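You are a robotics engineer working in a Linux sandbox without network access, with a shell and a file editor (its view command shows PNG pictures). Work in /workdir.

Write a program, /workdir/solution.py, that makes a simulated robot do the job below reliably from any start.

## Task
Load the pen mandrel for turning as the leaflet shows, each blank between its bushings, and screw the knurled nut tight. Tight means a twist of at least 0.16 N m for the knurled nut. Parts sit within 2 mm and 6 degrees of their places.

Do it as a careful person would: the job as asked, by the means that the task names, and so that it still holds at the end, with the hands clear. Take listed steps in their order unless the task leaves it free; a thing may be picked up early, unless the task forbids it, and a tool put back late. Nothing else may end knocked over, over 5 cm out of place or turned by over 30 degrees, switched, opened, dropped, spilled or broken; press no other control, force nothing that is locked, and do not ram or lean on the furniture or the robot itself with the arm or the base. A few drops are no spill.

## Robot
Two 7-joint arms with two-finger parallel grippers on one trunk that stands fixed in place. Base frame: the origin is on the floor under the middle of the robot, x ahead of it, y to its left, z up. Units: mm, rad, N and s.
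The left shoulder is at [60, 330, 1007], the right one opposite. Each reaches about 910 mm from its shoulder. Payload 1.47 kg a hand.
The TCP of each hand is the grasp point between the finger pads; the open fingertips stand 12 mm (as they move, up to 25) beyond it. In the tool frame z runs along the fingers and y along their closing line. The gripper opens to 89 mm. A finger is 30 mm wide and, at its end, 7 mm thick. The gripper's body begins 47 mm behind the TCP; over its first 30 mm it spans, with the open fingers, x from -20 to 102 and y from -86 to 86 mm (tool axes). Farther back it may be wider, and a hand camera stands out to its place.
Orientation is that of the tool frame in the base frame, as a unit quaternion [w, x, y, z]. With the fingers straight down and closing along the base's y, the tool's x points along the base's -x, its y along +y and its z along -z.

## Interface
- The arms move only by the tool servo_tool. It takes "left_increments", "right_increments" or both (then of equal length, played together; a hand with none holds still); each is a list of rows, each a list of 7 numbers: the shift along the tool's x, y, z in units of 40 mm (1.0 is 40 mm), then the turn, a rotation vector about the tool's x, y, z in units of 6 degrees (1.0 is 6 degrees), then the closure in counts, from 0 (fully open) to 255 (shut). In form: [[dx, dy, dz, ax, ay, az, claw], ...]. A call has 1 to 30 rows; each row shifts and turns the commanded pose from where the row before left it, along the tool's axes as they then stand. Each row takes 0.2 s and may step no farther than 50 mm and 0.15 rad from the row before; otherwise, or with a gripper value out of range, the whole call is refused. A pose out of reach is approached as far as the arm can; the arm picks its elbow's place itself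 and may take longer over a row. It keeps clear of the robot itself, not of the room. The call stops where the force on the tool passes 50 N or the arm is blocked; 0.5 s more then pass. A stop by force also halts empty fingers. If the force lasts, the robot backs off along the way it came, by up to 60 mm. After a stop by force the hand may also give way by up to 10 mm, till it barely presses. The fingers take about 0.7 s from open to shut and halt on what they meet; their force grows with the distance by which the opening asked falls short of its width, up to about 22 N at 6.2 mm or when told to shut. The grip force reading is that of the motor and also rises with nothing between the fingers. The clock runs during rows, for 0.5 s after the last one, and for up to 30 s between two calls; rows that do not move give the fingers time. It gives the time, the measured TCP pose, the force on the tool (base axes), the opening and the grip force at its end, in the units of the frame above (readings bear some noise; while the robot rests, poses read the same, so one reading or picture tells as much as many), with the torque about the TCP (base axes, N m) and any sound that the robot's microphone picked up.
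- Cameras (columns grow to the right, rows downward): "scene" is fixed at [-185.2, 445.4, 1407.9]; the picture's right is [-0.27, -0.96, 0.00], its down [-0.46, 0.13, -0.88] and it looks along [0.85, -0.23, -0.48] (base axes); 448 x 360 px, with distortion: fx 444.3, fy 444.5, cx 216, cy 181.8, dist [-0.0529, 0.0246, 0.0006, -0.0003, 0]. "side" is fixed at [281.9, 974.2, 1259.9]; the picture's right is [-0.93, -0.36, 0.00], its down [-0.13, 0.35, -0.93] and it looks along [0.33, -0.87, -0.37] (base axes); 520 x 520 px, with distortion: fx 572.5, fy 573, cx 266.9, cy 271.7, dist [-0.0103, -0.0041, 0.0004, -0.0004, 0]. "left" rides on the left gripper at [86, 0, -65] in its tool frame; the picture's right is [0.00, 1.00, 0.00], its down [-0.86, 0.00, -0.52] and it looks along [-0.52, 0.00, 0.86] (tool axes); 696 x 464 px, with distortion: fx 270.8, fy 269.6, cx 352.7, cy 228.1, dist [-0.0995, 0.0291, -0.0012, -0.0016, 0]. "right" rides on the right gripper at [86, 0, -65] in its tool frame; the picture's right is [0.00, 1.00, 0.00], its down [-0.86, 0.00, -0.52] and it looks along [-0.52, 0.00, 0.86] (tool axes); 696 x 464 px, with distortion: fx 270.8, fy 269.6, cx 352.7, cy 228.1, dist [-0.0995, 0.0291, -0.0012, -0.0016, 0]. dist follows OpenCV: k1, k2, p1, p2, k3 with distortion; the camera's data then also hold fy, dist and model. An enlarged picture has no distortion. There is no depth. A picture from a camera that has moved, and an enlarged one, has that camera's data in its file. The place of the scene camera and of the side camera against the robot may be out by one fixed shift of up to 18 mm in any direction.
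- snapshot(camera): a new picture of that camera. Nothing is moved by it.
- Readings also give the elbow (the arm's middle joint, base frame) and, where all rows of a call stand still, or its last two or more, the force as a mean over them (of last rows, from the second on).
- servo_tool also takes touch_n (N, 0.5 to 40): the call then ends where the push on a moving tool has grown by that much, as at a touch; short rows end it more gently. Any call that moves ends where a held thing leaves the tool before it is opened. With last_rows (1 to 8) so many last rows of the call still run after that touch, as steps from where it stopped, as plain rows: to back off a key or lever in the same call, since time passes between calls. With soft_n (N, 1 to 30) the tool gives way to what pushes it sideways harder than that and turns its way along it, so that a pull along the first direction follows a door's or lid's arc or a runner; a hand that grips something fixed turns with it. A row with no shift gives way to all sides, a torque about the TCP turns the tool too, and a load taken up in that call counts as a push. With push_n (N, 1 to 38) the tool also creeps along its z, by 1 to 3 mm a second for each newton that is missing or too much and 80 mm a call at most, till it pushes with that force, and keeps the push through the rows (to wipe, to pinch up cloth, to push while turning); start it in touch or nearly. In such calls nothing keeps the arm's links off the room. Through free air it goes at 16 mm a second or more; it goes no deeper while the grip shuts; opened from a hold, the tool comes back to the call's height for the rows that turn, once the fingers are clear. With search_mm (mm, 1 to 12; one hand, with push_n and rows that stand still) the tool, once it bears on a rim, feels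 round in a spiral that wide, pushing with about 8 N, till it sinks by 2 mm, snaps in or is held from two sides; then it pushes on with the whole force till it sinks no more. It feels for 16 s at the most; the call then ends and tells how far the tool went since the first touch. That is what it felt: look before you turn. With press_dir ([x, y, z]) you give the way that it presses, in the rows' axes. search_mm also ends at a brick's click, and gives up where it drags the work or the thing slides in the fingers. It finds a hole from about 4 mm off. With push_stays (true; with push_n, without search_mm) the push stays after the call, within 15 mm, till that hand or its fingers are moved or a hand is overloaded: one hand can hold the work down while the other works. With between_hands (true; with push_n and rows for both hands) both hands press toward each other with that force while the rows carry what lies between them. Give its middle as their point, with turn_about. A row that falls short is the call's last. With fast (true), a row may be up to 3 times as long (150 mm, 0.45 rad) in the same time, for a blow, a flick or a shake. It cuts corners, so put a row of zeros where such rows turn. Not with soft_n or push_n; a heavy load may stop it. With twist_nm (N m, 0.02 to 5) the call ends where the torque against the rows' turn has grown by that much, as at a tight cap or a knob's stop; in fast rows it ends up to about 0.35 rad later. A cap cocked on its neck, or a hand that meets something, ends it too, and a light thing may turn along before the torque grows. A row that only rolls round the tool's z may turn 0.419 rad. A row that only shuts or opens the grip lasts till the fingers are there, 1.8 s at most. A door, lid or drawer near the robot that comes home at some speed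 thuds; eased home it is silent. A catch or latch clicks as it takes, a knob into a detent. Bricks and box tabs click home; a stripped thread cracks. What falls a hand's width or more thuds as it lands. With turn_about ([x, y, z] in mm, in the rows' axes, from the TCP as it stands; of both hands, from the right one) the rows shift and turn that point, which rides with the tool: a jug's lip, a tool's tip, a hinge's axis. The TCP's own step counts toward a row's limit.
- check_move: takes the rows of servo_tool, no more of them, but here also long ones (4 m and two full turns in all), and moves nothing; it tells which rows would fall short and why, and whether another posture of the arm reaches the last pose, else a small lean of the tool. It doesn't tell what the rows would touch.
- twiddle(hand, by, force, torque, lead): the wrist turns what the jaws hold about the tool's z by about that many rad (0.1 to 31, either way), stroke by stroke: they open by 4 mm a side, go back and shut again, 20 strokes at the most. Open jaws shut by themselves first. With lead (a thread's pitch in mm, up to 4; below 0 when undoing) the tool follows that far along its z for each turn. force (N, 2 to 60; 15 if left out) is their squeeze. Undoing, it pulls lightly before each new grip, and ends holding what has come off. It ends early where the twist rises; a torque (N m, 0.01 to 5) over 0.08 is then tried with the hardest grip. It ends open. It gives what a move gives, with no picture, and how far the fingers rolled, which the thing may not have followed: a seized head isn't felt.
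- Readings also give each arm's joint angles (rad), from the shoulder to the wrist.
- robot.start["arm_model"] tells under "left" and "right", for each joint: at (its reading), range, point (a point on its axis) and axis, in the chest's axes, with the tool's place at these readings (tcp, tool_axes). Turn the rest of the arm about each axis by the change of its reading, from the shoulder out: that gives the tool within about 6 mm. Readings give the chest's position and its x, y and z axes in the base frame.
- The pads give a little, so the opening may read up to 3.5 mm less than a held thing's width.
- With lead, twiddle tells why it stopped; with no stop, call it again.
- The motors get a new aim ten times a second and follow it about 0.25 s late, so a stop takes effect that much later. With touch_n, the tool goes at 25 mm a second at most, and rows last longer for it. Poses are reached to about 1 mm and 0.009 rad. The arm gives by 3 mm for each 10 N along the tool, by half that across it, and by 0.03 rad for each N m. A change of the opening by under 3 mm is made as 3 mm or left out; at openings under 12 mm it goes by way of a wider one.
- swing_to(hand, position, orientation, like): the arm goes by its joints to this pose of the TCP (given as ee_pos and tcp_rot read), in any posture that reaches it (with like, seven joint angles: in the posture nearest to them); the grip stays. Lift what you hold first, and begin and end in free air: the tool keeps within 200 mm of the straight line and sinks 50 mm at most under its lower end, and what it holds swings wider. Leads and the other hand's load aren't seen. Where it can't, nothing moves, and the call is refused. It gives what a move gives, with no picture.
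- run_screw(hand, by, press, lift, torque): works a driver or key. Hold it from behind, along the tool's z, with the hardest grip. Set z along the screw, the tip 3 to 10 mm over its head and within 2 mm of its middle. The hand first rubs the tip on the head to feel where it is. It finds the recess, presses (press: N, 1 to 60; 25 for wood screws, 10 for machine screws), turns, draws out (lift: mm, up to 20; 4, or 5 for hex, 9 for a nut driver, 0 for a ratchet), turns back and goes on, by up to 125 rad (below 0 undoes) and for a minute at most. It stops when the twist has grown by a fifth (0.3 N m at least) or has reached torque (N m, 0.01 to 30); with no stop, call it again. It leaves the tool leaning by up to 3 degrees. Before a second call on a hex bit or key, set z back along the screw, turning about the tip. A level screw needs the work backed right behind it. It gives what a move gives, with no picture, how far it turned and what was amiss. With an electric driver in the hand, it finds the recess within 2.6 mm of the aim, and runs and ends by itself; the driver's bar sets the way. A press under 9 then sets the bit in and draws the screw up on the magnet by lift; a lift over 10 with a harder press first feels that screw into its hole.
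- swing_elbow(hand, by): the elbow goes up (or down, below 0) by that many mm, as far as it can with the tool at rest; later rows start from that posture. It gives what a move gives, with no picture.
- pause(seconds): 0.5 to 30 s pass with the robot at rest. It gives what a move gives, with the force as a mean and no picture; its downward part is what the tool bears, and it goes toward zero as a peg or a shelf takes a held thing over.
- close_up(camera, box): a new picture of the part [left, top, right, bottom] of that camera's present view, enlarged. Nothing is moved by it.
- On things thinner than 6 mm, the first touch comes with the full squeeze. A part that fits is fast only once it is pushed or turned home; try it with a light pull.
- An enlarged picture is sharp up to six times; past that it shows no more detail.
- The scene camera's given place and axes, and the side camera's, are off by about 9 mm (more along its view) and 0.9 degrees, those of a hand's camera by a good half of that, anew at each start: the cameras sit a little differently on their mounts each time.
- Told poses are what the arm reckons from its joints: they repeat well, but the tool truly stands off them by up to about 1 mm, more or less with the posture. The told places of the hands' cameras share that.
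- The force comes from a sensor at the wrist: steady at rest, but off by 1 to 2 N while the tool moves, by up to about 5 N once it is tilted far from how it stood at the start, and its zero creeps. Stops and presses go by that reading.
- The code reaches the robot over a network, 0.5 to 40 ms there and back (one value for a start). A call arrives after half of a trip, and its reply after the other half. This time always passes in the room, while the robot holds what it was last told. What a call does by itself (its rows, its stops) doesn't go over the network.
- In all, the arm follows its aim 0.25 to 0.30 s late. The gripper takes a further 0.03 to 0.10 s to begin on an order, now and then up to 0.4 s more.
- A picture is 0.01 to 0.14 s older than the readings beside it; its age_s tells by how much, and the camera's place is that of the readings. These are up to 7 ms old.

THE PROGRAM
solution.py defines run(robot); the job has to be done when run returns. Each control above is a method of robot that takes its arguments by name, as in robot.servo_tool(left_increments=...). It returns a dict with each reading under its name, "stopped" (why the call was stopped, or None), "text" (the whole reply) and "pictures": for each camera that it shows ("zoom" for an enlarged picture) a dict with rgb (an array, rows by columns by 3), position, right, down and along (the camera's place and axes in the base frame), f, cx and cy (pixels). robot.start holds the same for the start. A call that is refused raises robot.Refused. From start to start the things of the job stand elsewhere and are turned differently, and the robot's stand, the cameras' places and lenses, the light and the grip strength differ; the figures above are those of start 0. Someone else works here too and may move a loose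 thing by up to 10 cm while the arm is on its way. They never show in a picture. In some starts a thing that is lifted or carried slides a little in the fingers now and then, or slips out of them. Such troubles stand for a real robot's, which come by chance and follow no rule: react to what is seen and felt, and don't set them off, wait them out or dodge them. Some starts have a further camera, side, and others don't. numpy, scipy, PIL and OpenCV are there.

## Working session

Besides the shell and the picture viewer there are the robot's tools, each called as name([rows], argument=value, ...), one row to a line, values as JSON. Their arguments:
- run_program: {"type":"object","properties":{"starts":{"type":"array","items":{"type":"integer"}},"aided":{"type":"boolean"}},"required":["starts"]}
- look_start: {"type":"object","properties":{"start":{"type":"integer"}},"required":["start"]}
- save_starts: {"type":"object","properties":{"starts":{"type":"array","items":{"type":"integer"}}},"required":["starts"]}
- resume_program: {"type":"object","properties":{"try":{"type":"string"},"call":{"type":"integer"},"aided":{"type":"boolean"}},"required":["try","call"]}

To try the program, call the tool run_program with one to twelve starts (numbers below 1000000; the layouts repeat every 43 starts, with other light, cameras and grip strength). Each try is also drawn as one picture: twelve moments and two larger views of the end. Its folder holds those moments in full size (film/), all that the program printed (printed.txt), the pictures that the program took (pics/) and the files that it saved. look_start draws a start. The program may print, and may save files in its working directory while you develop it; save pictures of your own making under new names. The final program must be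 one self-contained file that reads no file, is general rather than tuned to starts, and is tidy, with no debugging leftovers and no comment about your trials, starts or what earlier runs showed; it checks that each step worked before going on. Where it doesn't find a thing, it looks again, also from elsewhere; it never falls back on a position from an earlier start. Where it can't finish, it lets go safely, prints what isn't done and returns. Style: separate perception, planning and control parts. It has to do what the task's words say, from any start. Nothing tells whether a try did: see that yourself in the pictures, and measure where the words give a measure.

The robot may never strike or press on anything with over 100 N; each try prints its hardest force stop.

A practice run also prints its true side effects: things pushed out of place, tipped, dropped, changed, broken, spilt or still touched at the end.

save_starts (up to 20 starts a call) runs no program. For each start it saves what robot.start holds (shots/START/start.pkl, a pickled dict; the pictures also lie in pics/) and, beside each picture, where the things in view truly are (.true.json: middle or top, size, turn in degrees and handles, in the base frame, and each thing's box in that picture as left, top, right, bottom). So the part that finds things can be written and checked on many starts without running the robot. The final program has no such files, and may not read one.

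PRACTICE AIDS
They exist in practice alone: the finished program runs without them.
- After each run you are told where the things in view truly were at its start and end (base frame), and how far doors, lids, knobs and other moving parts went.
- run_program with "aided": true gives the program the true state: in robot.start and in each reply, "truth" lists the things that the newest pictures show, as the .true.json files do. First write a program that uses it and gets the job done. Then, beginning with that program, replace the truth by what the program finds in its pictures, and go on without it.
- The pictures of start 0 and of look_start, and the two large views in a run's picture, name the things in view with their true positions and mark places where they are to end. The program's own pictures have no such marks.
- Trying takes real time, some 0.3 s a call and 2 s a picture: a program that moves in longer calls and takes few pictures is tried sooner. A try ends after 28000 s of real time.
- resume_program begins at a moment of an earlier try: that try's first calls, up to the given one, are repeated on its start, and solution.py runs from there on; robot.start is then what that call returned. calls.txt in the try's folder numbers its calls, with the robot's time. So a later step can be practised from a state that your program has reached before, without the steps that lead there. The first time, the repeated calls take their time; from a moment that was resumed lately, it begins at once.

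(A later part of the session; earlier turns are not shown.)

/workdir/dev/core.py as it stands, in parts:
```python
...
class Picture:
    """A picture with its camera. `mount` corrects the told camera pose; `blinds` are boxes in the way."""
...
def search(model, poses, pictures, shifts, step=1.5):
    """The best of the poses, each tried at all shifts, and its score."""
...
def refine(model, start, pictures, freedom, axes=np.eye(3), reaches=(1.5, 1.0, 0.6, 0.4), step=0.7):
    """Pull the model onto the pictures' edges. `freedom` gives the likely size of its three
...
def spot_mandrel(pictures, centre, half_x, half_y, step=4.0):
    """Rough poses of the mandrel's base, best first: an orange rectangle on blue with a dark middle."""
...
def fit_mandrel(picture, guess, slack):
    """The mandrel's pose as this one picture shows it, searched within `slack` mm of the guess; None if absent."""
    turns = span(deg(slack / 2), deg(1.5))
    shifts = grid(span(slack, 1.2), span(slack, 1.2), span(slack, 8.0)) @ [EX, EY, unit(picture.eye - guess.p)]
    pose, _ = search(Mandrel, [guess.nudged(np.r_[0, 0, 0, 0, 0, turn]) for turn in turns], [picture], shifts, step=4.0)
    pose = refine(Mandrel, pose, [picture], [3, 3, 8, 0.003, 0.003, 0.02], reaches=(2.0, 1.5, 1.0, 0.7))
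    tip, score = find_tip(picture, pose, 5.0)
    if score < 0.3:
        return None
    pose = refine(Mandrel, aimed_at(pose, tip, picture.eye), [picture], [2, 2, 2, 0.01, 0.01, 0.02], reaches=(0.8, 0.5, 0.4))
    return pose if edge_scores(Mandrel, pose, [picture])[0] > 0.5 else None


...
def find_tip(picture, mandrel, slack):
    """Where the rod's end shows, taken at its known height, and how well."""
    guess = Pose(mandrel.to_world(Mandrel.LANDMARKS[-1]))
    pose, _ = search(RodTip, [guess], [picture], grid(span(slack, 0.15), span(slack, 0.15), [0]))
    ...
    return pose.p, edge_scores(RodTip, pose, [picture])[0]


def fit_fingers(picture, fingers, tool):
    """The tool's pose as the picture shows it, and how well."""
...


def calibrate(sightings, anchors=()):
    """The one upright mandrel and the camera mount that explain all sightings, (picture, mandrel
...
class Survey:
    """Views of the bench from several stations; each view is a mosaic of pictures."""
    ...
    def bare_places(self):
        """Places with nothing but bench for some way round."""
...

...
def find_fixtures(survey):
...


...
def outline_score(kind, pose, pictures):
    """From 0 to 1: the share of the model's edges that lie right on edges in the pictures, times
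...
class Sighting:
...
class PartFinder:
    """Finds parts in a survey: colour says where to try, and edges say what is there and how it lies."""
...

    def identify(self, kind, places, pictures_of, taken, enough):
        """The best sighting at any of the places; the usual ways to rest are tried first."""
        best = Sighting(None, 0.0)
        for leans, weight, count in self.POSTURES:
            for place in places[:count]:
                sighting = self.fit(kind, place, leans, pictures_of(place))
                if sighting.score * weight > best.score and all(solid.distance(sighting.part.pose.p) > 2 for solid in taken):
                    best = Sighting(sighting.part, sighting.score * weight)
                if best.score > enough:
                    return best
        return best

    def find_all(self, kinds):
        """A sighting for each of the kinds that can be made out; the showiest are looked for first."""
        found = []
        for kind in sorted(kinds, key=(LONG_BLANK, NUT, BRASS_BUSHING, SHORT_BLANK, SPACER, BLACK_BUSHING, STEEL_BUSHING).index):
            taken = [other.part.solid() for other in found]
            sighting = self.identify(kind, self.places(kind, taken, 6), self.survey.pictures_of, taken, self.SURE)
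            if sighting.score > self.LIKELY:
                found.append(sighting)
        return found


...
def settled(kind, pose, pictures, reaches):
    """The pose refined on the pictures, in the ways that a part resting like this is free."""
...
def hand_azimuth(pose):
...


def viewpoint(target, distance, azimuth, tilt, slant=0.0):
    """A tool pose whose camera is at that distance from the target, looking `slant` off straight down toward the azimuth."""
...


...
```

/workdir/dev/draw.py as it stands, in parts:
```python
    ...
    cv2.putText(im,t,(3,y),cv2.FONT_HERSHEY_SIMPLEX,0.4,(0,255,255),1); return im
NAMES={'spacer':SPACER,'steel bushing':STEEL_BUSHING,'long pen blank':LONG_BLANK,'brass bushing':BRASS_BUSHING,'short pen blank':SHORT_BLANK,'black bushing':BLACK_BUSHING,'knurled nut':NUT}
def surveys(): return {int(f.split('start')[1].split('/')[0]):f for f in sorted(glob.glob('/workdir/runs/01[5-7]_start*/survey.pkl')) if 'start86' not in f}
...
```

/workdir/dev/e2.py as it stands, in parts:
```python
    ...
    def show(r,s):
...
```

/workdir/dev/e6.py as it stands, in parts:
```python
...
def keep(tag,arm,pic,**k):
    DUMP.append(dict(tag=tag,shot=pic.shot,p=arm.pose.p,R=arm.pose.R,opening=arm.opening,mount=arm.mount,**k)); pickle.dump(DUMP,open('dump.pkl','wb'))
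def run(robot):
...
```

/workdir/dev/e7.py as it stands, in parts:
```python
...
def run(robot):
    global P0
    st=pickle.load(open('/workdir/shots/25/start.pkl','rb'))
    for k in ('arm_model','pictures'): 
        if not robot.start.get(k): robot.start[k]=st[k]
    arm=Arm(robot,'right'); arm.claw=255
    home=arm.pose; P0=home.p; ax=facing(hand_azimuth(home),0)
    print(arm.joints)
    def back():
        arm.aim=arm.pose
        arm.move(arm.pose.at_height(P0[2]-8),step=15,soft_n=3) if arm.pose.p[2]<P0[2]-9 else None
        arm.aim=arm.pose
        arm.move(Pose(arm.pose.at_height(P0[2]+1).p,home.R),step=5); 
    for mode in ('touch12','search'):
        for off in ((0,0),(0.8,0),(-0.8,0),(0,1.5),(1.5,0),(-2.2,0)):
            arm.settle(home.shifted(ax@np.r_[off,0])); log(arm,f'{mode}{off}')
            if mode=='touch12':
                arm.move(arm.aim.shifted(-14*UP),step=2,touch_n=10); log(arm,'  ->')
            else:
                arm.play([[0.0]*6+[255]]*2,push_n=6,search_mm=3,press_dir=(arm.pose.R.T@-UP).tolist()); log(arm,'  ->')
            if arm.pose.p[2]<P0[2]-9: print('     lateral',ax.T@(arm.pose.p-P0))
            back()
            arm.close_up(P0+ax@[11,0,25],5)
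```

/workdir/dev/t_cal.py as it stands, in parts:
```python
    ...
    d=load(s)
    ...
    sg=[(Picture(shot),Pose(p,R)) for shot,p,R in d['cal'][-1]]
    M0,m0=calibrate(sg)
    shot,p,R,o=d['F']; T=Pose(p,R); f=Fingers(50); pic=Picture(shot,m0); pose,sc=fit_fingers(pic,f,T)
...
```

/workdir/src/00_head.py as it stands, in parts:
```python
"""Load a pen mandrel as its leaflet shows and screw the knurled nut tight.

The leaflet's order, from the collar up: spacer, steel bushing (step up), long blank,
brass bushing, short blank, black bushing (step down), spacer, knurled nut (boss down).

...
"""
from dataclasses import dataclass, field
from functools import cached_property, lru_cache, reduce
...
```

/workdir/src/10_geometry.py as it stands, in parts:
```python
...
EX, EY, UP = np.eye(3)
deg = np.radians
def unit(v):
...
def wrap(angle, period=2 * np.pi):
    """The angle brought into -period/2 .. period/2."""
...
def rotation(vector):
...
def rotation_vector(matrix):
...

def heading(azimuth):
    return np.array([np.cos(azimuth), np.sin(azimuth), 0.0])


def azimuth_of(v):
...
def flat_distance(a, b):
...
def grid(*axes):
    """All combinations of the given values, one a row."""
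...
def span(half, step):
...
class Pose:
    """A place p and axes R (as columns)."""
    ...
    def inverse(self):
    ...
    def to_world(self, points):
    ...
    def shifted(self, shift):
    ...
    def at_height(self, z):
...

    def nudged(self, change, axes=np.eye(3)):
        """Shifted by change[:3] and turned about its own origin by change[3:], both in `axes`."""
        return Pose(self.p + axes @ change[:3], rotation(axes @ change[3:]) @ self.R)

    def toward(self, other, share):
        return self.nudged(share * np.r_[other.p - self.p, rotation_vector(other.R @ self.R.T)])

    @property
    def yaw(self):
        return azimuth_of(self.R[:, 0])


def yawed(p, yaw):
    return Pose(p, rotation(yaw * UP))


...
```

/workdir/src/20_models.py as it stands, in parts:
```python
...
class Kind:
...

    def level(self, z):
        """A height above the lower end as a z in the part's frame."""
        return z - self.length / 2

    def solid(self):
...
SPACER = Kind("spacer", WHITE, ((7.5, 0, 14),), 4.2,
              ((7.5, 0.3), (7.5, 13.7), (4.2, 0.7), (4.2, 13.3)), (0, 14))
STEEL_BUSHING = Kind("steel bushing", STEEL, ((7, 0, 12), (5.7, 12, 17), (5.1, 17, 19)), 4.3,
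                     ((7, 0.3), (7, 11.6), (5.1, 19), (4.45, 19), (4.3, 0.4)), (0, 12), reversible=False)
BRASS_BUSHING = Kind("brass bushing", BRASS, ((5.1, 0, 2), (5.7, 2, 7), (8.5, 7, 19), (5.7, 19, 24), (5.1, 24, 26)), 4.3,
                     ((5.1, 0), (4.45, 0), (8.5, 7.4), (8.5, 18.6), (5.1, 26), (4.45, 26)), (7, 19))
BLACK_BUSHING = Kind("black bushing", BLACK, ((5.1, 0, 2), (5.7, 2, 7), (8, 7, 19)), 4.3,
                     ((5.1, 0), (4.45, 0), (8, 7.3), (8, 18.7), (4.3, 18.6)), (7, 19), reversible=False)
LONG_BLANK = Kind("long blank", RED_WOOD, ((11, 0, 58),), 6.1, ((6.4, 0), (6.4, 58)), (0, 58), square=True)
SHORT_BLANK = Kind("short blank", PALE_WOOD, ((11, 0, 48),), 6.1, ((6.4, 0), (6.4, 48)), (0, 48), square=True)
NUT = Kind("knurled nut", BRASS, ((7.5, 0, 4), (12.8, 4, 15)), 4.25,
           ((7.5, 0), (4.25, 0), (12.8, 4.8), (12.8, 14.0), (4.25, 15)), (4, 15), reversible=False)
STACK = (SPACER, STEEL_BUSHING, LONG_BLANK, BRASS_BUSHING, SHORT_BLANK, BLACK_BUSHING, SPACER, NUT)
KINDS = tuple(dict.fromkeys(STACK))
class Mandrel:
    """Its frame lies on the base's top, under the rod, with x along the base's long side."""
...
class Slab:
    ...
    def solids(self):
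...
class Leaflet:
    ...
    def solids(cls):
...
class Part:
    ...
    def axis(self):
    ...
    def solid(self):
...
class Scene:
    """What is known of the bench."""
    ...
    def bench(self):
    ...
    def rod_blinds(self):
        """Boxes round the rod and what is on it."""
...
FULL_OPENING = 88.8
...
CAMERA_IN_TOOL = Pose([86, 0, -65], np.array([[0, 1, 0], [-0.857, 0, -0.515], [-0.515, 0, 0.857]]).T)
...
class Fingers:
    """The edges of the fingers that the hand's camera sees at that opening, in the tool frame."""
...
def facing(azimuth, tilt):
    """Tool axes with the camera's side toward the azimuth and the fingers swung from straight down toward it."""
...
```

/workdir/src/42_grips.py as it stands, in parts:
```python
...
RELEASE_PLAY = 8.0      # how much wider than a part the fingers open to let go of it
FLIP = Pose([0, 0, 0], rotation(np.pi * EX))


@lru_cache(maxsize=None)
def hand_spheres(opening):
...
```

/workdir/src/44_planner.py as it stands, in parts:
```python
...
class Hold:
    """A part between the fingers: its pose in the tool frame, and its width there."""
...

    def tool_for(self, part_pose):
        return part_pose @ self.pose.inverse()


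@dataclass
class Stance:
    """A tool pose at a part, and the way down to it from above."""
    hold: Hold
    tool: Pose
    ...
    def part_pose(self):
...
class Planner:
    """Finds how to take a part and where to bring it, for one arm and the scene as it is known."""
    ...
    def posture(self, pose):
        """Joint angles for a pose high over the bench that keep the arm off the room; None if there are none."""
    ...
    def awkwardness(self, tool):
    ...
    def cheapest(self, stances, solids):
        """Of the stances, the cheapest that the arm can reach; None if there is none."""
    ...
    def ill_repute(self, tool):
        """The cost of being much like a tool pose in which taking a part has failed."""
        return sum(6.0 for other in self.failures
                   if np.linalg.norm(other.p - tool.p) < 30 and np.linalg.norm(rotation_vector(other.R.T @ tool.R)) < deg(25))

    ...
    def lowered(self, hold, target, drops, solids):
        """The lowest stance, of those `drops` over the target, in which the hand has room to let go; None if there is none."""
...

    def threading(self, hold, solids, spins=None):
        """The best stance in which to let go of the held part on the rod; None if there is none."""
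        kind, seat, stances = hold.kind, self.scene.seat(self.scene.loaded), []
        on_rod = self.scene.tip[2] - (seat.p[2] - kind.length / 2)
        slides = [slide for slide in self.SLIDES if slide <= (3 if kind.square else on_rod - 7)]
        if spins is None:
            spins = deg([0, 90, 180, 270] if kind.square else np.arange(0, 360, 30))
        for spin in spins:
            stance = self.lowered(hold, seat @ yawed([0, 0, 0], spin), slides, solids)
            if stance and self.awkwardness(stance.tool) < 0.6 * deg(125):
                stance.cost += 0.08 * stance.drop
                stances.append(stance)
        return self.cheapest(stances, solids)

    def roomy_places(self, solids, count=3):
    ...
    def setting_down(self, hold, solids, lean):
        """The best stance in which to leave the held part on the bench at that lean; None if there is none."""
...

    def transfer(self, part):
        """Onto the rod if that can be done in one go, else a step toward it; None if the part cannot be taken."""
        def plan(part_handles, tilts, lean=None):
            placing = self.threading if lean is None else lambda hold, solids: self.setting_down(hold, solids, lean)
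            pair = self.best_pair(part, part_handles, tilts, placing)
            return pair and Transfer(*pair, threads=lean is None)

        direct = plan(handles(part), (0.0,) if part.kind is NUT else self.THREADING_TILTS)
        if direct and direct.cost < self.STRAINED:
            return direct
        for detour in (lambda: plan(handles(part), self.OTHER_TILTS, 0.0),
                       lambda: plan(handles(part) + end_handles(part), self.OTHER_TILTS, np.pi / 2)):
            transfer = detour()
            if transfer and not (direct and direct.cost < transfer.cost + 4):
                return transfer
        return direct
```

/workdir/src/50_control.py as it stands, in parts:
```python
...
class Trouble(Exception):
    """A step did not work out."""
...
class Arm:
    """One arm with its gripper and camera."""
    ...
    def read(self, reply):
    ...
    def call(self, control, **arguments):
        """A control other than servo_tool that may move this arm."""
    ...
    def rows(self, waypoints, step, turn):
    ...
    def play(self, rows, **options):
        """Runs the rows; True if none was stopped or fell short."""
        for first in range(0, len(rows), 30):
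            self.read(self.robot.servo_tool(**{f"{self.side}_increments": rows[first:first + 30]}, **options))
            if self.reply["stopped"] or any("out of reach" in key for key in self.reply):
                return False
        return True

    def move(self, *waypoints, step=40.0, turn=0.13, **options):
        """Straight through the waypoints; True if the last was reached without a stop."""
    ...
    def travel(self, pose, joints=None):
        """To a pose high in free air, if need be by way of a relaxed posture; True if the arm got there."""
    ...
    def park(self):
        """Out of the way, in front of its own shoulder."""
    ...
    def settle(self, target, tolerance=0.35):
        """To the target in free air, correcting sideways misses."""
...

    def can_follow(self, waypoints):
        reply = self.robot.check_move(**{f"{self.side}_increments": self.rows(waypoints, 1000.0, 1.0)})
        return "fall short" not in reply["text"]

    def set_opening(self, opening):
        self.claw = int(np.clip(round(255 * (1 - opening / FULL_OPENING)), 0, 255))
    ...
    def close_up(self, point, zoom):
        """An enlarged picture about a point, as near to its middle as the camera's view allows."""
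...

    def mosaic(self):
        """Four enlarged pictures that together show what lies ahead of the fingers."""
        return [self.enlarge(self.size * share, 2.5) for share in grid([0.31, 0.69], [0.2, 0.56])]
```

```bash
cd /workdir && cat > src/38_checks.py <<'EOF'


# ======================================================================================
# Perception: close looks at one part
# ======================================================================================

def turn_between(a, b):
    return float(np.linalg.norm(rotation_vector(a.T @ b)))


def resting(part, picture, slack):
    """The part as the picture shows it, at rest within `slack` mm of where it was thought to be."""
    kind, pose = part.kind, part.pose
    turns = span(deg(12), deg(4)) if kind.square or abs(part.axis[2]) < 0.99 else [0]
    shifts = grid(span(slack, 0.4), span(slack, 0.4), [0])
    pose, _ = search(kind, [pose.nudged(np.r_[0, 0, 0, 0, 0, turn]) for turn in turns], [picture], shifts)
    pose = settled(kind, pose, [picture], (0.9, 0.6, 0.4))
    return Sighting(Part(kind, pose), outline_score(kind, pose, [picture]))


def overturned(part):
    """The part with its ends swapped, filling the same room."""
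    return Part(part.kind, part.pose @ FLIP)


def between_fingers(kind, expected, tool, picture):
    """The held part as the picture shows it: it may have slid along the pads and turned about their closing line."""
    closing = tool.R[:, 1]
    across = unit(np.cross(closing, expected.p - picture.eye))
    axes = np.stack([np.cross(closing, across), closing, across], 1)
    shifts = grid(span(8, 2.0), span(1.2, 0.4), span(8, 0.4)) @ axes.T
    sightings = []
    for turns in ([0], span(deg(36), deg(4))):
        pose, _ = search(kind, [expected.nudged(np.r_[0, 0, 0, turn * closing]) for turn in turns], [picture], shifts)
        pose = refine(kind, pose, [picture], [1.5, 0.7, 1.5, 0.01, 0.08, 0.01], axes, reaches=(0.9, 0.6, 0.4, 0.3))
        sightings.append(Sighting(Part(kind, pose), outline_score(kind, pose, [picture])))
    return max(sightings, key=lambda sighting: sighting.score)


class Stacked:
    """A kind of part on the rod, less the step that goes into the part below it."""

    def __init__(self, kind):
        self.kind = kind

    def edges(self, eye, step):
        points, tangents = self.kind.edges(eye, step)
        shown = (points[:, 2] > self.kind.level(self.kind.band[0]) - 0.1) & (np.hypot(points[:, 0], points[:, 1]) > 5)
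        return points[shown], tangents[shown]


def on_rod(scene, picture):
    """How far over its seat the next part shows on the rod, and how well."""
    kind, seat = STACK[scene.loaded], scene.seat(scene.loaded)
    model, sideways = Stacked(kind), unit(np.cross(UP, picture.eye - seat.p))
    poses = [seat @ yawed([0, 0, 0], turn) for turn in (span(deg(44), deg(4)) if kind.square else [0])]
    pose, score = search(model, poses, [picture], grid(span(2.4, 0.3), np.arange(-3.5, 14, 0.3)) @ [sideways, UP], step=0.7)
    return pose.p[2] - seat.p[2], score
EOF
python - <<'EOF'
p='/workdir/src/42_grips.py'; s=open(p).read()
s=s.replace('FLIP = Pose([0, 0, 0], rotation(np.pi * EX))\n','')
open(p,'w').write(s)
p='/workdir/src/10_geometry.py'; s=open(p).read()
s=s.replace('''def yawed(p, yaw):''','''FLIP = Pose([0, 0, 0], rotation(np.pi * EX))


def yawed(p, yaw):''')
s=s.replace('''def heading(azimuth):''','''def turn_between(a, b):
    return float(np.linalg.norm(rotation_vector(a.T @ b)))


def heading(azimuth):''')
open(p,'w').write(s)
p='/workdir/src/38_checks.py'; s=open(p).read()
s=s.replace('''def turn_between(a, b):
    return float(np.linalg.norm(rotation_vector(a.T @ b)))


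''','')
open(p,'w').write(s)
p='/workdir/src/44_planner.py'; s=open(p).read()
s=s.replace('''        return sum(6.0 for other in self.failures
                   if np.linalg.norm(other.p - tool.p) < 30 and np.linalg.norm(rotation_vector(other.R.T @ tool.R)) < deg(25))''','''        return sum(6.0 for other in self.failures if np.linalg.norm(other.p - tool.p) < 30 and turn_between(other.R, tool.R) < deg(25))''')
s=s.replace('''    def threading(self, hold, solids, spins=None):
        """The best stance in which to let go of the held part on the rod; None if there is none."""
        kind, seat, stances = hold.kind, self.scene.seat(self.scene.loaded), []
        on_rod = self.scene.tip[2] - (seat.p[2] - kind.length / 2)
        slides = [slide for slide in self.SLIDES if slide <= (3 if kind.square else on_rod - 7)]
        if spins is None:
            spins = deg([0, 90, 180, 270] if kind.square else np.arange(0, 360, 30))
        for spin in spins:
            stance = self.lowered(hold, seat @ yawed([0, 0, 0], spin), slides, solids)
            if stance and self.awkwardness(stance.tool) < 0.6 * deg(125):
                stance.cost += 0.08 * stance.drop
                stances.append(stance)
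        return self.cheapest(stances, solids)
''','''    def seating(self, hold, spin, solids):
        """The stance in which to let go of the held part on the rod, turned by `spin`; None if there is no room."""
        kind, seat = hold.kind, self.scene.seat(self.scene.loaded)
        depth = self.scene.tip[2] - (seat.p[2] - kind.length / 2)
        slides = [slide for slide in self.SLIDES if slide <= (3 if kind.square else max(0, depth - 7))]
        stance = self.lowered(hold, seat @ yawed([0, 0, 0], spin), slides, solids)
        if stance:
            stance.cost += 0.08 * stance.drop
        return stance

    def threading(self, hold, solids):
        """The best stance in which to let go of the held part on the rod; None if there is none."""
        if hold.kind is NUT and not hold.centred:
            return None
        stances = [self.seating(hold, spin, solids) for spin in deg(np.arange(0, 360, 90 if hold.kind.square else 30))]
        return self.cheapest([stance for stance in stances if stance and self.awkwardness(stance.tool) < 0.6 * deg(125)], solids)
''')
s=s.replace('''    def tool_for(self, part_pose):
        return part_pose @ self.pose.inverse()
''','''    def tool_for(self, part_pose):
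        return part_pose @ self.pose.inverse()

    @property
    def centred(self):
        """Whether the wrist can turn the part about the part's own axis."""
        return np.hypot(*self.pose.p[:2]) < 2.0 and abs(self.pose.R[2, 2]) > np.cos(deg(4))
''')
open(p,'w').write(s)

p='/workdir/src/50_control.py'; s=open(p).read()
s=s.replace('''    def can_follow(self, waypoints):
        reply = self.robot.check_move(**{f"{self.side}_increments": self.rows(waypoints, 1000.0, 1.0)})
        return "fall short" not in reply["text"]

''','''    def feel_down(self, push):
        """Presses straight down, feeling round for a hole where it meets a rim."""
        self.play([[0.0] * 6 + [self.claw]] * 2, push_n=push, search_mm=3, press_dir=(self.pose.R.T @ -UP).tolist())
        self.aim = Pose(self.pose.p, self.aim.R)

''')
s=s.replace('''    def mosaic(self):''','''    def look_at(self, point, size):
        """A close-up that just takes in a thing of that size."""
        distance = np.linalg.norm((self.pose @ CAMERA_IN_TOOL).p - point)
        return self.close_up(point, np.clip(self.size[1] / self.lens["f"] * distance / size, 1.2, 6.0))

    def mosaic(self):''')
open(p,'w').write(s)
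p='/workdir/src/00_head.py'; s=open(p).read()
s=s.replace('from dataclasses import','from contextlib import contextmanager\nfrom dataclasses import')
open(p,'w').write(s)
p='/workdir/src/20_models.py'; s=open(p).read()
s=s.replace('''    def level(self, z):
        """A height''','''    @property
    def diagonal(self):
        return float(np.hypot(self.length, 2 * self.radius))

    def level(self, z):
        """A height''')
open(p,'w').write(s)
EOF
cat > src/52_observer.py <<'EOF'


class Observer:
    """Carries the hand's camera about, high over the bench, to learn what is where."""
    # (azimuth, tilt, slant) in degrees of the views that fix the mandrel and the camera's mounting
    MANDREL_VIEWS = ((0, 20, -5), (60, 40, 5), (0, 50, 8), (-60, 40, 5), (-60, 0, -10), (60, 0, -10))
    # stations in the mandrel's frame: each further survey takes the next set
    STATIONS = (((190, -40), (0, -40), (-190, -40)),
                ((240, -10), (90, -90), (-90, 10), (-260, -70)),
                ((230, -100), (80, 20), (-100, -100), (-330, -10)))

    def __init__(self, arm):
        self.arm, self.surveys, self.finder = arm, 0, None

    def measure_mandrel(self, guess):
        """Its pose, with y pointing away from the robot; None if it is not there."""
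        arm, outward, sightings = self.arm, self.arm.chain.outward(guess.p), []
        for azimuth, tilt, slant in deg(self.MANDREL_VIEWS):
            if arm.travel(viewpoint(guess.p, 400, outward + azimuth, tilt, slant)):
                picture = arm.close_up(guess.p + 50 * UP, 3)
                pose = fit_mandrel(picture, guess, 16 if sightings else 26)
                if pose:
                    sightings.append((picture, pose))
                    guess = yawed(pose.p, pose.yaw)
        if len(sightings) < 4:
            return None
        mandrel, arm.mount = calibrate(sightings, self.finger_anchors(guess))
        return yawed(mandrel.p, mandrel.yaw + np.pi * (mandrel.R[:, 1] @ heading(outward) < 0))

    def finger_anchors(self, mandrel):
        """Where the fingertips are and where they show, seen against the bench."""
        arm = self.arm
        arm.travel(viewpoint(mandrel.p, 400, arm.chain.outward(mandrel.p), deg(45), deg(8)))
        arm.set_opening(50)
        picture, fingers, tool = Picture(arm.close_up(arm.pose.to_world([0, 0, 8]), 2.2).shot), Fingers(arm.opening), arm.pose
        arm.set_opening(FULL_OPENING)
        seen, score = fit_fingers(picture, fingers, tool)
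        return [(picture, tool.to_world(fingers.landmarks), seen.to_world(fingers.landmarks))] if score > 0.6 else []

    def stand(self, planner, poses):
        """To the first of the poses that the arm can take; False if there is none."""
        for pose in poses:
            joints = planner.posture(pose)
            if joints is not None and self.arm.travel(pose, joints):
                return True
        return False

    def survey(self, planner):
        """Finds the fixtures and the parts that are not yet on the rod."""
        arm, scene, views = self.arm, planner.scene, []
        rear = azimuth_of(scene.mandrel.R[:, 1])
        arm.set_opening(FULL_OPENING)
        for u, v in self.STATIONS[self.surveys % len(self.STATIONS)]:
            spot = scene.mandrel.to_world([u, v, 0])
            aside = wrap(arm.chain.outward(spot) - rear)
            if self.stand(planner, (viewpoint(spot, 395, rear + share * aside, deg(24), slant)
                                    for share, slant in ((0, 0), (0.5, 0), (1, 0), (1, 0.2)))):
                views.append(arm.mosaic())
        self.surveys += 1
        if not views:
            raise Trouble("the bench could not be looked over")
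        survey = Survey(views, scene)
        found = find_fixtures(survey)
        scene.fixtures = found + [old for old in scene.fixtures if all(old.model is not new.model for new in found)]
        scene.bare, self.finder = survey.bare_places(), PartFinder(survey)
        sightings = self.finder.find_all(STACK[scene.loaded:])
        scene.parts = [sighting.part for sighting in sightings]
        return [sighting.part for sighting in sightings if sighting.score < PartFinder.SURE or sighting.part.lean > deg(5)]

    def inspect(self, planner, part):
        """Looks at a doubtful part from several sides; True if it is there, its pose then brought up to date."""
        arm, place, pictures = self.arm, part.pose.p, []
        outward = arm.chain.outward(place)
        arm.set_opening(FULL_OPENING)
        for aside, slant in deg(((-60, 25), (0, 5), (60, 25))):
            if self.stand(planner, (viewpoint(place, 390 / np.cos(slant + more), outward + share * aside, slant + more + deg(25), slant + more)
                                    for share, more in ((1, 0), (0.6, 0.15), (0.3, 0.3)))):
                pictures.append(arm.look_at(place, part.kind.diagonal + 50))
                pictures[-1].blinds = [*pictures[-1].blinds, *planner.scene.rod_blinds()]
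        others = [other.solid() for other in planner.scene.parts if other is not part]
        sighting = self.finder.identify(part.kind, [place], lambda _: pictures, others, enough=0.6)
        if sighting.score > PartFinder.LIKELY:
            part.pose = sighting.part.pose
        return sighting.score > PartFinder.LIKELY

    def next_on_rod(self, planner):
        """How far over its seat the next part of the stack sits; None if it is not on the rod."""
        arm, scene = self.arm, planner.scene
        kind, outward = STACK[scene.loaded], arm.chain.outward(scene.tip)
        for aside in deg([0, 30, -30]):
            if self.stand(planner, [viewpoint(scene.tip, 300, outward + aside, deg(62), deg(50))]):
                height, score = on_rod(scene, arm.look_at(scene.seat(scene.loaded).p + 5 * UP, kind.diagonal + 40))
                if score > 0.4:
                    return height
        return None
EOF
cat > src/54_handler.py <<'EOF'


class Handler:
    """Takes parts, and puts them on the bench or the rod. Each skill begins and ends at the height of travel."""
    SEATED = 3.0    # how far over its seat a part may seem to be and still count as home

    def __init__(self, arm, planner):
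        self.arm, self.planner, self.scene = arm, planner, planner.scene
        self.hold, self.tip = None, planner.scene.tip

    @property
    def held_pose(self):
        return self.arm.pose @ self.hold.pose

    def check_hold(self):
        if self.hold and self.arm.opening < self.hold.width - 5:
            name, self.hold = self.hold.kind.name, None
            raise Trouble(f"the {name} slipped out of the fingers")

    def go(self, *waypoints, **options):
        """A move that is not meant to meet anything."""
        arrived = self.arm.move(*waypoints, **options)
        self.check_hold()
        if not arrived:
            raise Trouble(f"the hand was held up: {self.arm.reply['stopped'] or 'out of reach'}")

    def touch_down(self, depth, force, step=2.0):
        """Straight down by that much at most; True if something was touched."""
        arrived = self.arm.move(self.arm.aim.shifted(-depth * UP), step=step, touch_n=force)
        self.check_hold()
        return not arrived

    @contextmanager
    def visit(self, stance):
        """Down the stance's way, and back up it afterwards, whatever has happened."""
        arm = self.arm
        arrived = arm.travel(stance.way[0], stance.joints)
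        self.check_hold()
        if not arrived:
            self.planner.failures.append(stance.tool)
            raise Trouble("the arm found no way there")
        try:
            if stance.way[1:]:
                self.go(*stance.way[1:], step=30)
            yield
        finally:
            over = arm.aim.at_height(max(stance.way[-1].p[2], arm.aim.p[2]))
            for _ in range(3):
                if arm.move(over, *stance.way[-2::-1], step=30):
                    break
        self.check_hold()

    def let_go(self, opening):
        self.hold = None
        self.arm.set_opening(opening)

    def look_at_hold(self, also=None):
        """Measures how the part now sits between the fingers, in a picture that takes in the point `also`."""
        arm, kind, expected = self.arm, self.hold.kind, self.held_pose
        middle = expected.p if also is None else (expected.p + also) / 2
        picture = arm.look_at(middle, kind.diagonal + 24 + (0 if also is None else kind.radius + 14))
        sighting = between_fingers(kind, expected, arm.pose, picture)
        if sighting.score < 0.15:
            raise Trouble(f"the {kind.name} cannot be made out between the fingers")
        self.hold = Hold(kind, arm.pose.inverse() @ sighting.part.pose, self.hold.width)
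        return picture

    # ---- the bench

    def take(self, part, stance):
        """Lifts the part; False if it rests otherwise than was thought, its pose then brought up to date."""
        arm, kind, planned = self.arm, part.kind, Part(part.kind, stance.part_pose)
        arm.set_opening(stance.opening)
        with self.visit(stance):
            self.go(stance.tool.shifted((kind.length + 25) * UP))
            picture = arm.look_at(planned.pose.p, kind.diagonal + 30)
            seen = resting(planned, picture, 6)
            other_way = Sighting(None, 0.0) if kind.reversible else resting(overturned(planned), picture, 6)
            if max(seen.score, other_way.score) < 0.2:
                raise Trouble(f"the {kind.name} is no longer where it was")
            if other_way.score > 1.15 * seen.score:
                part.pose = other_way.part.pose
                return False
            part.pose = seen.part.pose
            tool = stance.hold.tool_for(part.pose)
            if np.linalg.norm(tool.p - stance.tool.p) > 4 or turn_between(tool.R, stance.tool.R) > deg(8):
                return False
            self.grasp(part, Stance(stance.hold, tool, stance.opening, stance.cost))
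        return True

    def grasp(self, part, stance):
        arm, width, over = self.arm, stance.hold.width, part.kind.length + 5
        arm.settle(stance.tool.shifted(over * UP))
        if self.touch_down(over, 4, step=5):
            if arm.pose.p[2] > stance.tool.p[2] + 3.5:
                self.planner.failures.append(stance.tool)
                raise Trouble(f"the fingers met something on their way to the {part.kind.name}")
            arm.move(arm.aim.shifted(UP))
        arm.set_opening(width + 4)
        arm.set_opening(0)
        if not width - 3.5 < arm.opening < width + 2:
            self.planner.failures.append(stance.tool)
            arm.set_opening(max(stance.opening, arm.opening + 5))
            raise Trouble(f"the fingers did not close on the {part.kind.name}")
        self.hold = Hold(part.kind, arm.pose.inverse() @ part.pose, width)
        self.scene.parts.remove(part)
        self.go(arm.aim.shifted(20 * UP), step=5)

    def set_down(self, stance):
        """Leaves the held part on the bench."""
        arm, kind, target = self.arm, self.hold.kind, stance.part_pose
        with self.visit(stance):
            self.go(stance.tool.shifted(40 * UP))
            self.look_at_hold()
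            tool = self.hold.tool_for(target)
            self.go(tool.shifted(35 * UP), tool.shifted(12 * UP), step=15)
            self.touch_down(20 + stance.drop, 3)
            self.let_go(stance.opening)
            self.scene.parts.append(Part(kind, target.shifted(-stance.drop * UP)))

    # ---- the rod

    def over_tip(self, stance, height, back=0.0):
        """The stance's tool pose shifted till the part's lower end is that high over the rod and that far toward the hand."""
        lower_end = stance.part_pose.to_world([0, 0, -stance.hold.kind.length / 2])
        return stance.tool.shifted(self.tip + height * UP - back * heading(hand_azimuth(stance.tool)) - lower_end)

    def line_up(self, stance):
        """Brings the part upright just over the rod, by sight; gives the stance for the hold as it now is."""
        scene, kind = self.scene, self.hold.kind
        spin = stance.part_pose.yaw - scene.mandrel.yaw
        for _ in range(3):
            self.go(self.over_tip(stance, 10, kind.radius + 14))
            tip, score = find_tip(self.look_at_hold(also=self.tip), scene.mandrel, 4.0)
            self.tip = tip if score > 0.4 else self.tip
            stance = self.planner.seating(self.hold, spin, scene.solids())
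            if stance is None or (kind is NUT and not self.hold.centred):
                raise Trouble(f"the {kind.name} has slid too far in the fingers")
            if turn_between(stance.tool.R, self.arm.pose.R) < deg(2):
                break
        self.go(self.over_tip(stance, 12))
        self.arm.settle(self.over_tip(stance, 4))
        self.check_hold()
        return stance

    def depth_on_rod(self):
        return self.tip[2] - self.held_pose.to_world([0, 0, -self.hold.kind.length / 2])[2]

    def height_over_seat(self):
        return self.held_pose.p[2] - self.scene.seat(self.scene.loaded).p[2]

    def thread(self, stance):
        """Slips the held part over the rod, down to its seat, and lets go."""
        arm = self.arm
        with self.visit(stance):
            for _ in range(3):
                stance = self.line_up(stance)
                arm.feel_down(6)
                self.check_hold()
                if self.depth_on_rod() > 5:
                    break
                self.go(arm.aim.shifted(15 * UP), step=10)
            else:
                raise Trouble(f"the {self.hold.kind.name} does not go onto the rod")
            self.seat(stance)

    def seat(self, stance):
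        arm, free = self.arm, self.height_over_seat() - (stance.drop or 12)
        if free > 2:
            arm.move(arm.aim.shifted(-free * UP), step=15, soft_n=3)
            arm.aim = Pose(arm.pose.p, arm.aim.R)
            self.check_hold()
        if not stance.drop and self.height_over_seat() > 1:
            self.touch_down(self.height_over_seat() + 4, 5)
            if self.height_over_seat() > self.SEATED:
                arm.feel_down(6)
        self.let_go(stance.opening)

    def screw(self, stance):
        """Sets the held nut on the rod and turns it till it is tight."""
        arm = self.arm
        with self.visit(stance):
            stance = self.line_up(stance)
            self.touch_down(12, 3)
            print("depth", self.depth_on_rod())
            hold, self.hold = self.hold, None
            for _ in range(4):
                reply = arm.call("twiddle", by=31, lead=Mandrel.PITCH, torque=0.24)
                print(reply["text"], (arm.pose @ hold.pose).p[2] - self.scene.seat(7).p[2])
            self.let_go(45)
EOF
cat > src/60_job.py <<'EOF'


# ======================================================================================
# The job
# ======================================================================================

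class Job:
    SETBACKS = 14   # how many steps may go wrong before the job is given up

    def __init__(self, robot):
        self.robot = robot
        self.arms = [Arm(robot, side) for side in ("left", "right")]
        self.observer = self.handler = self.planner = self.scene = None
        self.doubtful = []

    def set_out(self):
        """Finds the mandrel, and picks the arm that is nearer to it."""
        pictures = [Picture(shot) for shot in self.robot.start["pictures"].values()]
        for guess in spot_mandrel(pictures, (650, 0), 450, 750):
            arm, idle = sorted(self.arms, key=lambda arm: flat_distance(arm.chain.shoulder, guess.p))
            if not idle.park():
                arm.park()
                idle.park()
            self.observer = Observer(arm)
            mandrel = self.observer.measure_mandrel(guess)
            if mandrel:
                self.scene = Scene(mandrel)
                self.planner = Planner(arm.chain, self.scene)
                self.handler = Handler(arm, self.planner)
                return
        raise Trouble("the mandrel was not found")

    def load(self):
        self.doubtful, setbacks = self.observer.survey(self.planner), 0
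        while self.scene.loaded < len(STACK):
            try:
                self.advance()
            except Trouble:
                setbacks += 1
                if setbacks > self.SETBACKS:
                    raise
                self.recover()

    def next_transfer(self):
        """The part to take next and the plan for it; of two alike, the one nearer to the rod."""
        kind = STACK[self.scene.loaded]
        parts = [part for part in self.scene.parts if part.kind is kind]
        for part in sorted(parts, key=lambda part: flat_distance(part.pose.p, self.scene.tip)):
            if part in self.doubtful:
                self.doubtful.remove(part)
                if not self.observer.inspect(self.planner, part):
                    self.scene.parts.remove(part)
                    continue
            transfer = self.planner.transfer(part)
            if transfer:
                return part, transfer
        raise Trouble(f"the {kind.name} cannot be {'taken where it lies' if parts else 'found'}")

    def advance(self):
        """Brings the next part onto the rod, if need be by way of better places on the bench."""
        kind = STACK[self.scene.loaded]
        for _ in range(8):
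            part, transfer = self.next_transfer()
            if not self.handler.take(part, transfer.taking):
                continue
            if not transfer.threads:
                self.handler.set_down(transfer.placing)
                continue
            (self.handler.screw if kind is NUT else self.handler.thread)(transfer.placing)
            if self.observer.next_on_rod(self.planner) is None:
                raise Trouble(f"the {kind.name} is not on the rod")
            self.scene.loaded += 1
            return
        raise Trouble(f"the {kind.name} cannot be got into a good hold")

    def recover(self):
        hold = self.handler.hold
        if hold:
            stance = self.planner.setting_down(hold, self.scene.solids(), 0.0)
            self.handler.set_down(stance)
        self.doubtful = self.observer.survey(self.planner)


def run(robot):
    job = Job(robot)
    try:
        job.set_out()
        job.load()
    except (Trouble, robot.Refused) as trouble:
        print(f"Not done: {trouble}")
    for arm in job.arms:
        arm.park()
EOF
cat > dev/spy.py <<'EOF'


import pickle, time, sys
np.set_printoptions(suppress=True,precision=2,linewidth=190)
NAMES={'spacer':SPACER,'steel bushing':STEEL_BUSHING,'long pen blank':LONG_BLANK,'brass bushing':BRASS_BUSHING,'short pen blank':SHORT_BLANK,'black bushing':BLACK_BUSHING,'knurled nut':NUT}
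STATE=dict(t=0,n=0,truth=[],job=None); DUMP=[]
def say(*a): print(f"[{STATE['n']:3d} {STATE['t']:5.0f}s]",*a,flush=True)
def true_of(kind,p):
    c=[t for t in STATE['truth'] if NAMES.get(t['name']) is kind]
    if not c: return ''
    t=min(c,key=lambda t:np.linalg.norm(p-t['centre'])); return f"err {p-t['centre']} true tilt {t['tilt']}"
def pk(pic): return (pic.shot,[(b.pose.p,b.pose.R,b.half) for b in pic.blinds],STATE['job'].observer.arm.mount)
def traced(owner,name,show):
    g=owner if isinstance(owner,dict) else None
    f=g[name] if g else getattr(owner,name)
    def w(*a,**k):
        try: r=f(*a,**k)
        except Trouble as e:
            if not getattr(e,'said',0): e.said=1; say('TROUBLE in',name,':',e)
            raise
        s=show(r,*a,**k) if show else None
        if s: say(name,s)
        return r
    if g: g[name]=w
    else: setattr(owner,name,w)
def st(a): return f"tilt {np.degrees(np.arctan2(a.tool.R[2,0],-a.tool.R[2,2])):.0f} az {np.degrees(wrap(hand_azimuth(a.tool)-STATE['job'].planner.chain.outward(a.tool.p))):.0f} c {a.cost:.1f} way {len(a.way)}"
def sh_transfer(t,pl,part):
    if not t: return f'{part.kind.name} NONE'
    return f"{part.kind.name}: {st(t.taking)} w {t.taking.hold.width:.0f}+{t.taking.opening-t.taking.hold.width:.0f} -> {'rod' if t.threads else 'bench lean %.0f'%np.degrees(Part(None,t.placing.part_pose).lean)} {st(t.placing)} drop {t.placing.drop}"
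def sh_rest(r,part,pic,slack):
    DUMP.append(dict(tag='rest',n=STATE['n'],kind=KINDS.index(part.kind),pose=(part.pose.p,part.pose.R),pic=pk(pic)))
    return f"{r.score:.2f} shift {r.part.pose.p-part.pose.p} turn {np.degrees(turn_between(r.part.pose.R,part.pose.R)):.1f} lean {np.degrees(part.lean):.0f} {true_of(part.kind,r.part.pose.p)}"
def sh_held(r,kind,exp,tool,pic):
    ax=facing(hand_azimuth(tool),0)*[1,-1,-1]
    DUMP.append(dict(tag='held',n=STATE['n'],kind=KINDS.index(kind),pose=(exp.p,exp.R),tool=(tool.p,tool.R),pic=pk(pic)))
    return f"{r.score:.2f} shift {(r.part.pose.p-exp.p)@ax} turn {np.degrees(rotation_vector(r.part.pose.R@exp.R.T)@ax)} {true_of(kind,r.part.pose.p)}"
def sh_rod(r,sc,pic):
    DUMP.append(dict(tag='rod',n=STATE['n'],loaded=sc.loaded,M=(sc.mandrel.p,sc.mandrel.R),pic=pk(pic)))
    return f"{STACK[sc.loaded].name} {r} {true_of(STACK[sc.loaded],sc.seat(sc.loaded).p)}"
G=globals()
traced(Planner,'transfer',sh_transfer); traced(G,'resting',sh_rest); traced(G,'between_fingers',sh_held); traced(G,'on_rod',sh_rod)
traced(G,'find_tip',lambda r,pic,M,s: STATE['job'].scene and f"{r[0]-STATE['job'].scene.tip} {r[1]:.2f}")
traced(G,'calibrate',lambda r,s,a: f"{r[0].p} yaw {np.degrees(r[0].yaw):.1f} mount {r[1][:3]} {np.degrees(r[1][3:])} views {len(s)} anchors {len(a)}")
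traced(PartFinder,'find_all',lambda r,*a:'; '.join(f"{s.part.kind.name} {s.part.pose.p.round()} {np.degrees(s.part.lean):.0f}deg {s.score:.2f}" for s in r))
traced(PartFinder,'identify',lambda r,self,kind,*a,**k: k and (f"{kind.name} {r.score:.2f}"+(f" {r.part.pose.p} lean {np.degrees(r.part.lean):.0f} {true_of(kind,r.part.pose.p)}" if r.part else '')))
def sh_feel(r,arm,push):
    h=STATE['job'].handler
    return f"depth {h.depth_on_rod():.1f} over seat {h.height_over_seat():.1f} lateral {(h.held_pose.p-h.tip)[:2]} F {arm.force}"
traced(Arm,'feel_down',sh_feel)
traced(Handler,'touch_down',lambda r,h,d,*a,**k: (r or h.hold) and f"{r} "+(f"over seat {h.height_over_seat():.1f}" if h.hold else f"z {h.arm.pose.p[2]:.1f}"))
for n in ('take','set_down','thread','screw'): traced(Handler,n,None)
traced(Job,'advance',None)
_init=Job.__init__
def init(self,robot): STATE['job']=self; _init(self,robot)
Job.__init__=init
_run=run
def run(robot):
    class Spy:
        def __getattr__(self,n):
            f=getattr(robot,n)
            if n in('start','Refused'): return f
            def g(**k):
                try: r=f(**k)
                except robot.Refused as e: say('refused',n,e); raise
                STATE['n']+=1; STATE['t']=r.get('t',STATE['t'])
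                if r.get('truth'): STATE['truth']=r['truth']
                if r.get('stopped') and 'touch_n' not in k and 'search_mm' not in k: say(n,'stopped:',r['stopped'])
                for key in r:
                    if 'out of reach' in key or 'sound' in key: say(n,key,r[key])
                return r
            return g
    t0=time.process_time()
    try: _run(Spy())
    finally: pickle.dump(DUMP,open('dump.pkl','wb'))
    say('END loaded',STATE['job'].scene and STATE['job'].scene.loaded,f'cpu {time.process_time()-t0:.0f}')
EOF
dev/build.sh dev/spy.py; python -c "import solution"; grep -n "fit_fingers" -B8 -A6 dev/t_cal.py | head -40
```

```text
1-import sys,time; sys.path.insert(0,'/workdir/dev')
2-from draw import *
3-for s in surveys():
4-    d=load(s)
5-    if 'F' not in d: continue
6-    sg=[(Picture(shot),Pose(p,R)) for shot,p,R in d['cal'][-1]]
7-    M0,m0=calibrate(sg)
8:    shot,p,R,o=d['F']; T=Pose(p,R); f=Fingers(50); pic=Picture(shot,m0); pose,sc=fit_fingers(pic,f,T)
9-    M1,m1=calibrate(sg,[(pic,T.to_world(f.landmarks),pose.to_world(f.landmarks))])
10-    out=f'{s} {sc:.2f} dM {M1.p-M0.p} z {M1.p[2]:.1f} dmount {(m1-m0)[:3]} {np.degrees(m1-m0)[3:]}'
11-    for M,m in ((M0,m0),(M1,m1)):
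12-        views=[[q.remounted(m) for q in v] for v in d['views']]; E=[]; S=[]
13-        for pt in true_parts(d):
14-            if abs(pt.axis[2])<.99: continue
```

run_program(starts=[3], aided=true)

```text
start 3: the program ran to its end; ended at 204 s after 142 calls; force stops 0; side effects: pen nib is still touched; picture: runs/021_start3/film.png
truly, at the start (base frame, mm): spacer middle [610.0, 273.0, 737.0], turned -10.0 degrees; steel bushing middle [476.0, 409.0, 754.0], turned -46.0 degrees; long pen blank middle [717.0, 183.0, 741.0], turned 101.0 degrees; brass bushing middle [511.0, 373.0, 758.0], turned -46.0 degrees; short pen blank middle [835.0, 130.0, 769.0], turned -24.0 degrees; black bushing middle [546.0, 337.0, 754.0], turned -46.0 degrees; spacer middle [435.0, 343.0, 737.0], turned 11.0 degrees; knurled nut middle [583.0, 373.0, 752.0], turned -46.0 degrees
truly, at the end (base frame, mm): spacer middle [587.0, 557.0, 737.0], turned 36.0 degrees; steel bushing middle [302.0, 329.0, 1153.0], turned 63.0 degrees; long pen blank middle [717.0, 183.0, 741.0], turned 101.0 degrees; brass bushing middle [511.0, 373.0, 758.0], turned -46.0 degrees; short pen blank middle [835.0, 130.0, 769.0], turned -24.0 degrees; black bushing middle [546.0, 337.0, 754.0], turned -46.0 degrees; spacer middle [663.0, 310.0, 771.0], turned -33.0 degrees; knurled nut middle [583.0, 373.0, 752.0], turned -46.0 degrees
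othing moved
[ 49    73s] TROUBLE in thread : the arm found no way there
[ 52    78s] between_fingers 0.46 shift [-0.46  0.22  0.05] turn [ 0.08 -0.11  0.  ] err [-0.47 -1.24 -1.5 ] true tilt 0
[ 54    82s] touch_down True over seat -32.8
[ 77    97s] find_all long blank [716. 183. 738.] 90deg 0.55; knurled nut [582. 373. 750.] 0deg 0.46; brass bushing [509. 373. 755.] 0deg 0.40; short blank [834. 129. 766.] 0deg 0.61; spacer [434. 342. 735.] 0deg 0.64; spacer [586. 557. 735.] 0deg 0.61; black bushing [545. 336. 752.] 0deg 0.61; steel bushing [475. 408. 752.] 0deg 0.51
[ 77    97s] transfer spacer: tilt 56 az 90 c 0.9 way 1 w 15+16 -> rod tilt 56 az -44 c 0.5 way 1 drop 0
[ 81   115s] resting 0.64 shift [ 0.43 -0.12  0.37] turn 0.0 lean 0 err [-0.59 -0.68 -1.64] true tilt 0
[ 90   128s] refused swing_to it found no way there; nothing moved
[ 94   135s] between_fingers 0.39 shift [-0.2   0.09 -0.39] turn [ 0.    0.02 -0.  ] err [-0.79 -1.23 -2.29] true tilt 1
[ 94   135s] find_tip [ 0.54 -0.45  0.  ] 0.93
[ 96   140s] between_fingers 0.48 shift [ 0.1  -0.19  0.04] turn [-0.22 -0.36  0.  ] err [-0.29 -0.79 -1.35] true tilt 1
[ 96   140s] find_tip [1.06 0.23 0.  ] 0.92
[102   155s] feel_down depth 75.7 over seat 101.7 lateral [-0.21  0.04] F [-1.11 -0.07  1.06]
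[104   159s] touch_down True over seat 1.3
[108   168s] on_rod spacer (np.float64(2.2000000000000455), np.float64(0.7898541131814161)) err [-0.63 -1.25 -2.98] true tilt 0
[108   168s] transfer steel bushing: tilt 62 az -102 c 1.8 way 1 w 14+16 -> rod tilt 62 az 2 c 0.0 way 1 drop 0
[112   178s] resting 0.53 shift [ 0.74 -0.38  0.49] turn 0.0 lean 0 err [-0.05 -0.93 -1.39] true tilt 0
[112   178s] resting 0.25 shift [ 0.74 -0.86 -0.14] turn 0.0 lean 180 err [-0.05 -1.41 -2.02] true tilt 0
[121   191s] refused swing_to it found no way there; nothing moved
[122   195s] refused swing_to it found no way there; nothing moved
[123   196s] refused swing_to it found no way there; nothing moved
[124   197s] refused swing_to it found no way there; nothing moved
[124   197s] TROUBLE in thread : the arm found no way there
[124   197s] refused swing_to it found no way there; nothing moved
[125   198s] refused swing_to it found no way there; nothing moved
[126   200s] refused swing_to it found no way there; nothing moved
[127   202s] refused swing_to it found no way there; nothing moved
[127   202s] TROUBLE in set_down : the arm found no way there
Not done: the arm found no way there
[129   204s] END loaded 1 cpu 30
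```

```bash
cd /workdir && cat runs/021_start3/printed.txt | head -24 | cut -c1-250; sed -n '44,56p;118,132p' runs/021_start3/calls.txt | cut -c1-330
```

```text
[ 17    29s] calibrate [662.37 308.75 745.02] yaw 135.0 mount [ 1.88 -0.86 -0.08] [ 0.15 -0.41 -0.3 ] views 6 anchors 1
[ 33    38s] find_all long blank [716. 183. 738.] 90deg 0.57; knurled nut [582. 372. 750.] 0deg 0.49; brass bushing [510. 372. 756.] 0deg 0.47; short blank [834. 130. 767.] 0deg 0.58; spacer [608. 273. 735.] 0deg 0.65; spacer [434. 342. 735.] 0deg 0.
[ 33    38s] transfer spacer: tilt 62 az 52 c 0.6 way 1 w 15+16 -> rod tilt 62 az 2 c 0.0 way 1 drop 0
[ 37    54s] resting 0.64 shift [ 0.39 -0.22  0.43] turn 0.0 lean 0 err [-1.2  -0.72 -2.07] true tilt 0
[ 46    68s] refused swing_to it found no way there; nothing moved
[ 47    71s] refused swing_to it found no way there; nothing moved
[ 48    72s] refused swing_to it found no way there; nothing moved
[ 49    73s] refused swing_to it found no way there; nothing moved
[ 49    73s] TROUBLE in thread : the arm found no way there
[ 52    78s] between_fingers 0.46 shift [-0.46  0.22  0.05] turn [ 0.08 -0.11  0.  ] err [-0.47 -1.24 -1.5 ] true tilt 0
[ 54    82s] touch_down True over seat -32.8
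[ 77    97s] find_all long blank [716. 183. 738.] 90deg 0.55; knurled nut [582. 373. 750.] 0deg 0.46; brass bushing [509. 373. 755.] 0deg 0.40; short blank [834. 129. 766.] 0deg 0.61; spacer [434. 342. 735.] 0deg 0.64; spacer [586. 557. 735.] 0deg 0.
[ 77    97s] transfer spacer: tilt 56 az 90 c 0.9 way 1 w 15+16 -> rod tilt 56 az -44 c 0.5 way 1 drop 0
[ 81   115s] resting 0.64 shift [ 0.43 -0.12  0.37] turn 0.0 lean 0 err [-0.59 -0.68 -1.64] true tilt 0
[ 90   128s] refused swing_to it found no way there; nothing moved
[ 94   135s] between_fingers 0.39 shift [-0.2   0.09 -0.39] turn [ 0.    0.02 -0.  ] err [-0.79 -1.23 -2.29] true tilt 1
[ 94   135s] find_tip [ 0.54 -0.45  0.  ] 0.93
[ 96   140s] between_fingers 0.48 shift [ 0.1  -0.19  0.04] turn [-0.22 -0.36  0.  ] err [-0.29 -0.79 -1.35] true tilt 1
[ 96   140s] find_tip [1.06 0.23 0.  ] 0.92
[102   155s] feel_down depth 75.7 over seat 101.7 lateral [-0.21  0.04] F [-1.11 -0.07  1.06]
[104   159s] touch_down True over seat 1.3
[108   168s] on_rod spacer (np.float64(2.2000000000000455), np.float64(0.7898541131814161)) err [-0.63 -1.25 -2.98] true tilt 0
[108   168s] transfer steel bushing: tilt 62 az -102 c 1.8 way 1 w 14+16 -> rod tilt 62 az 2 c 0.0 way 1 drop 0
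[112   178s] resting 0.53 shift [ 0.74 -0.38  0.49] turn 0.0 lean 0 err [-0.05 -0.93 -1.39] true tilt 0
44 63.8 s servo_tool
45 65.3 s servo_tool
46 67.9 s servo_tool
47 71.0 s swing_to
48 71.9 s swing_to
49 72.7 s swing_to
50 76.0 s swing_to
51 77.9 s servo_tool
52 78.0 s close_up
53 79.6 s servo_tool
54 81.8 s servo_tool
55 83.0 s servo_tool
56 85.7 s servo_tool
118 186.1 s servo_tool
119 187.2 s servo_tool
120 188.8 s servo_tool
121 191.4 s servo_tool
122 195.0 s swing_to
123 196.0 s swing_to
124 196.8 s swing_to
125 198.0 s swing_to
126 199.8 s swing_to
127 201.7 s swing_to
128 203.1 s swing_to
129 203.9 s swing_to
```

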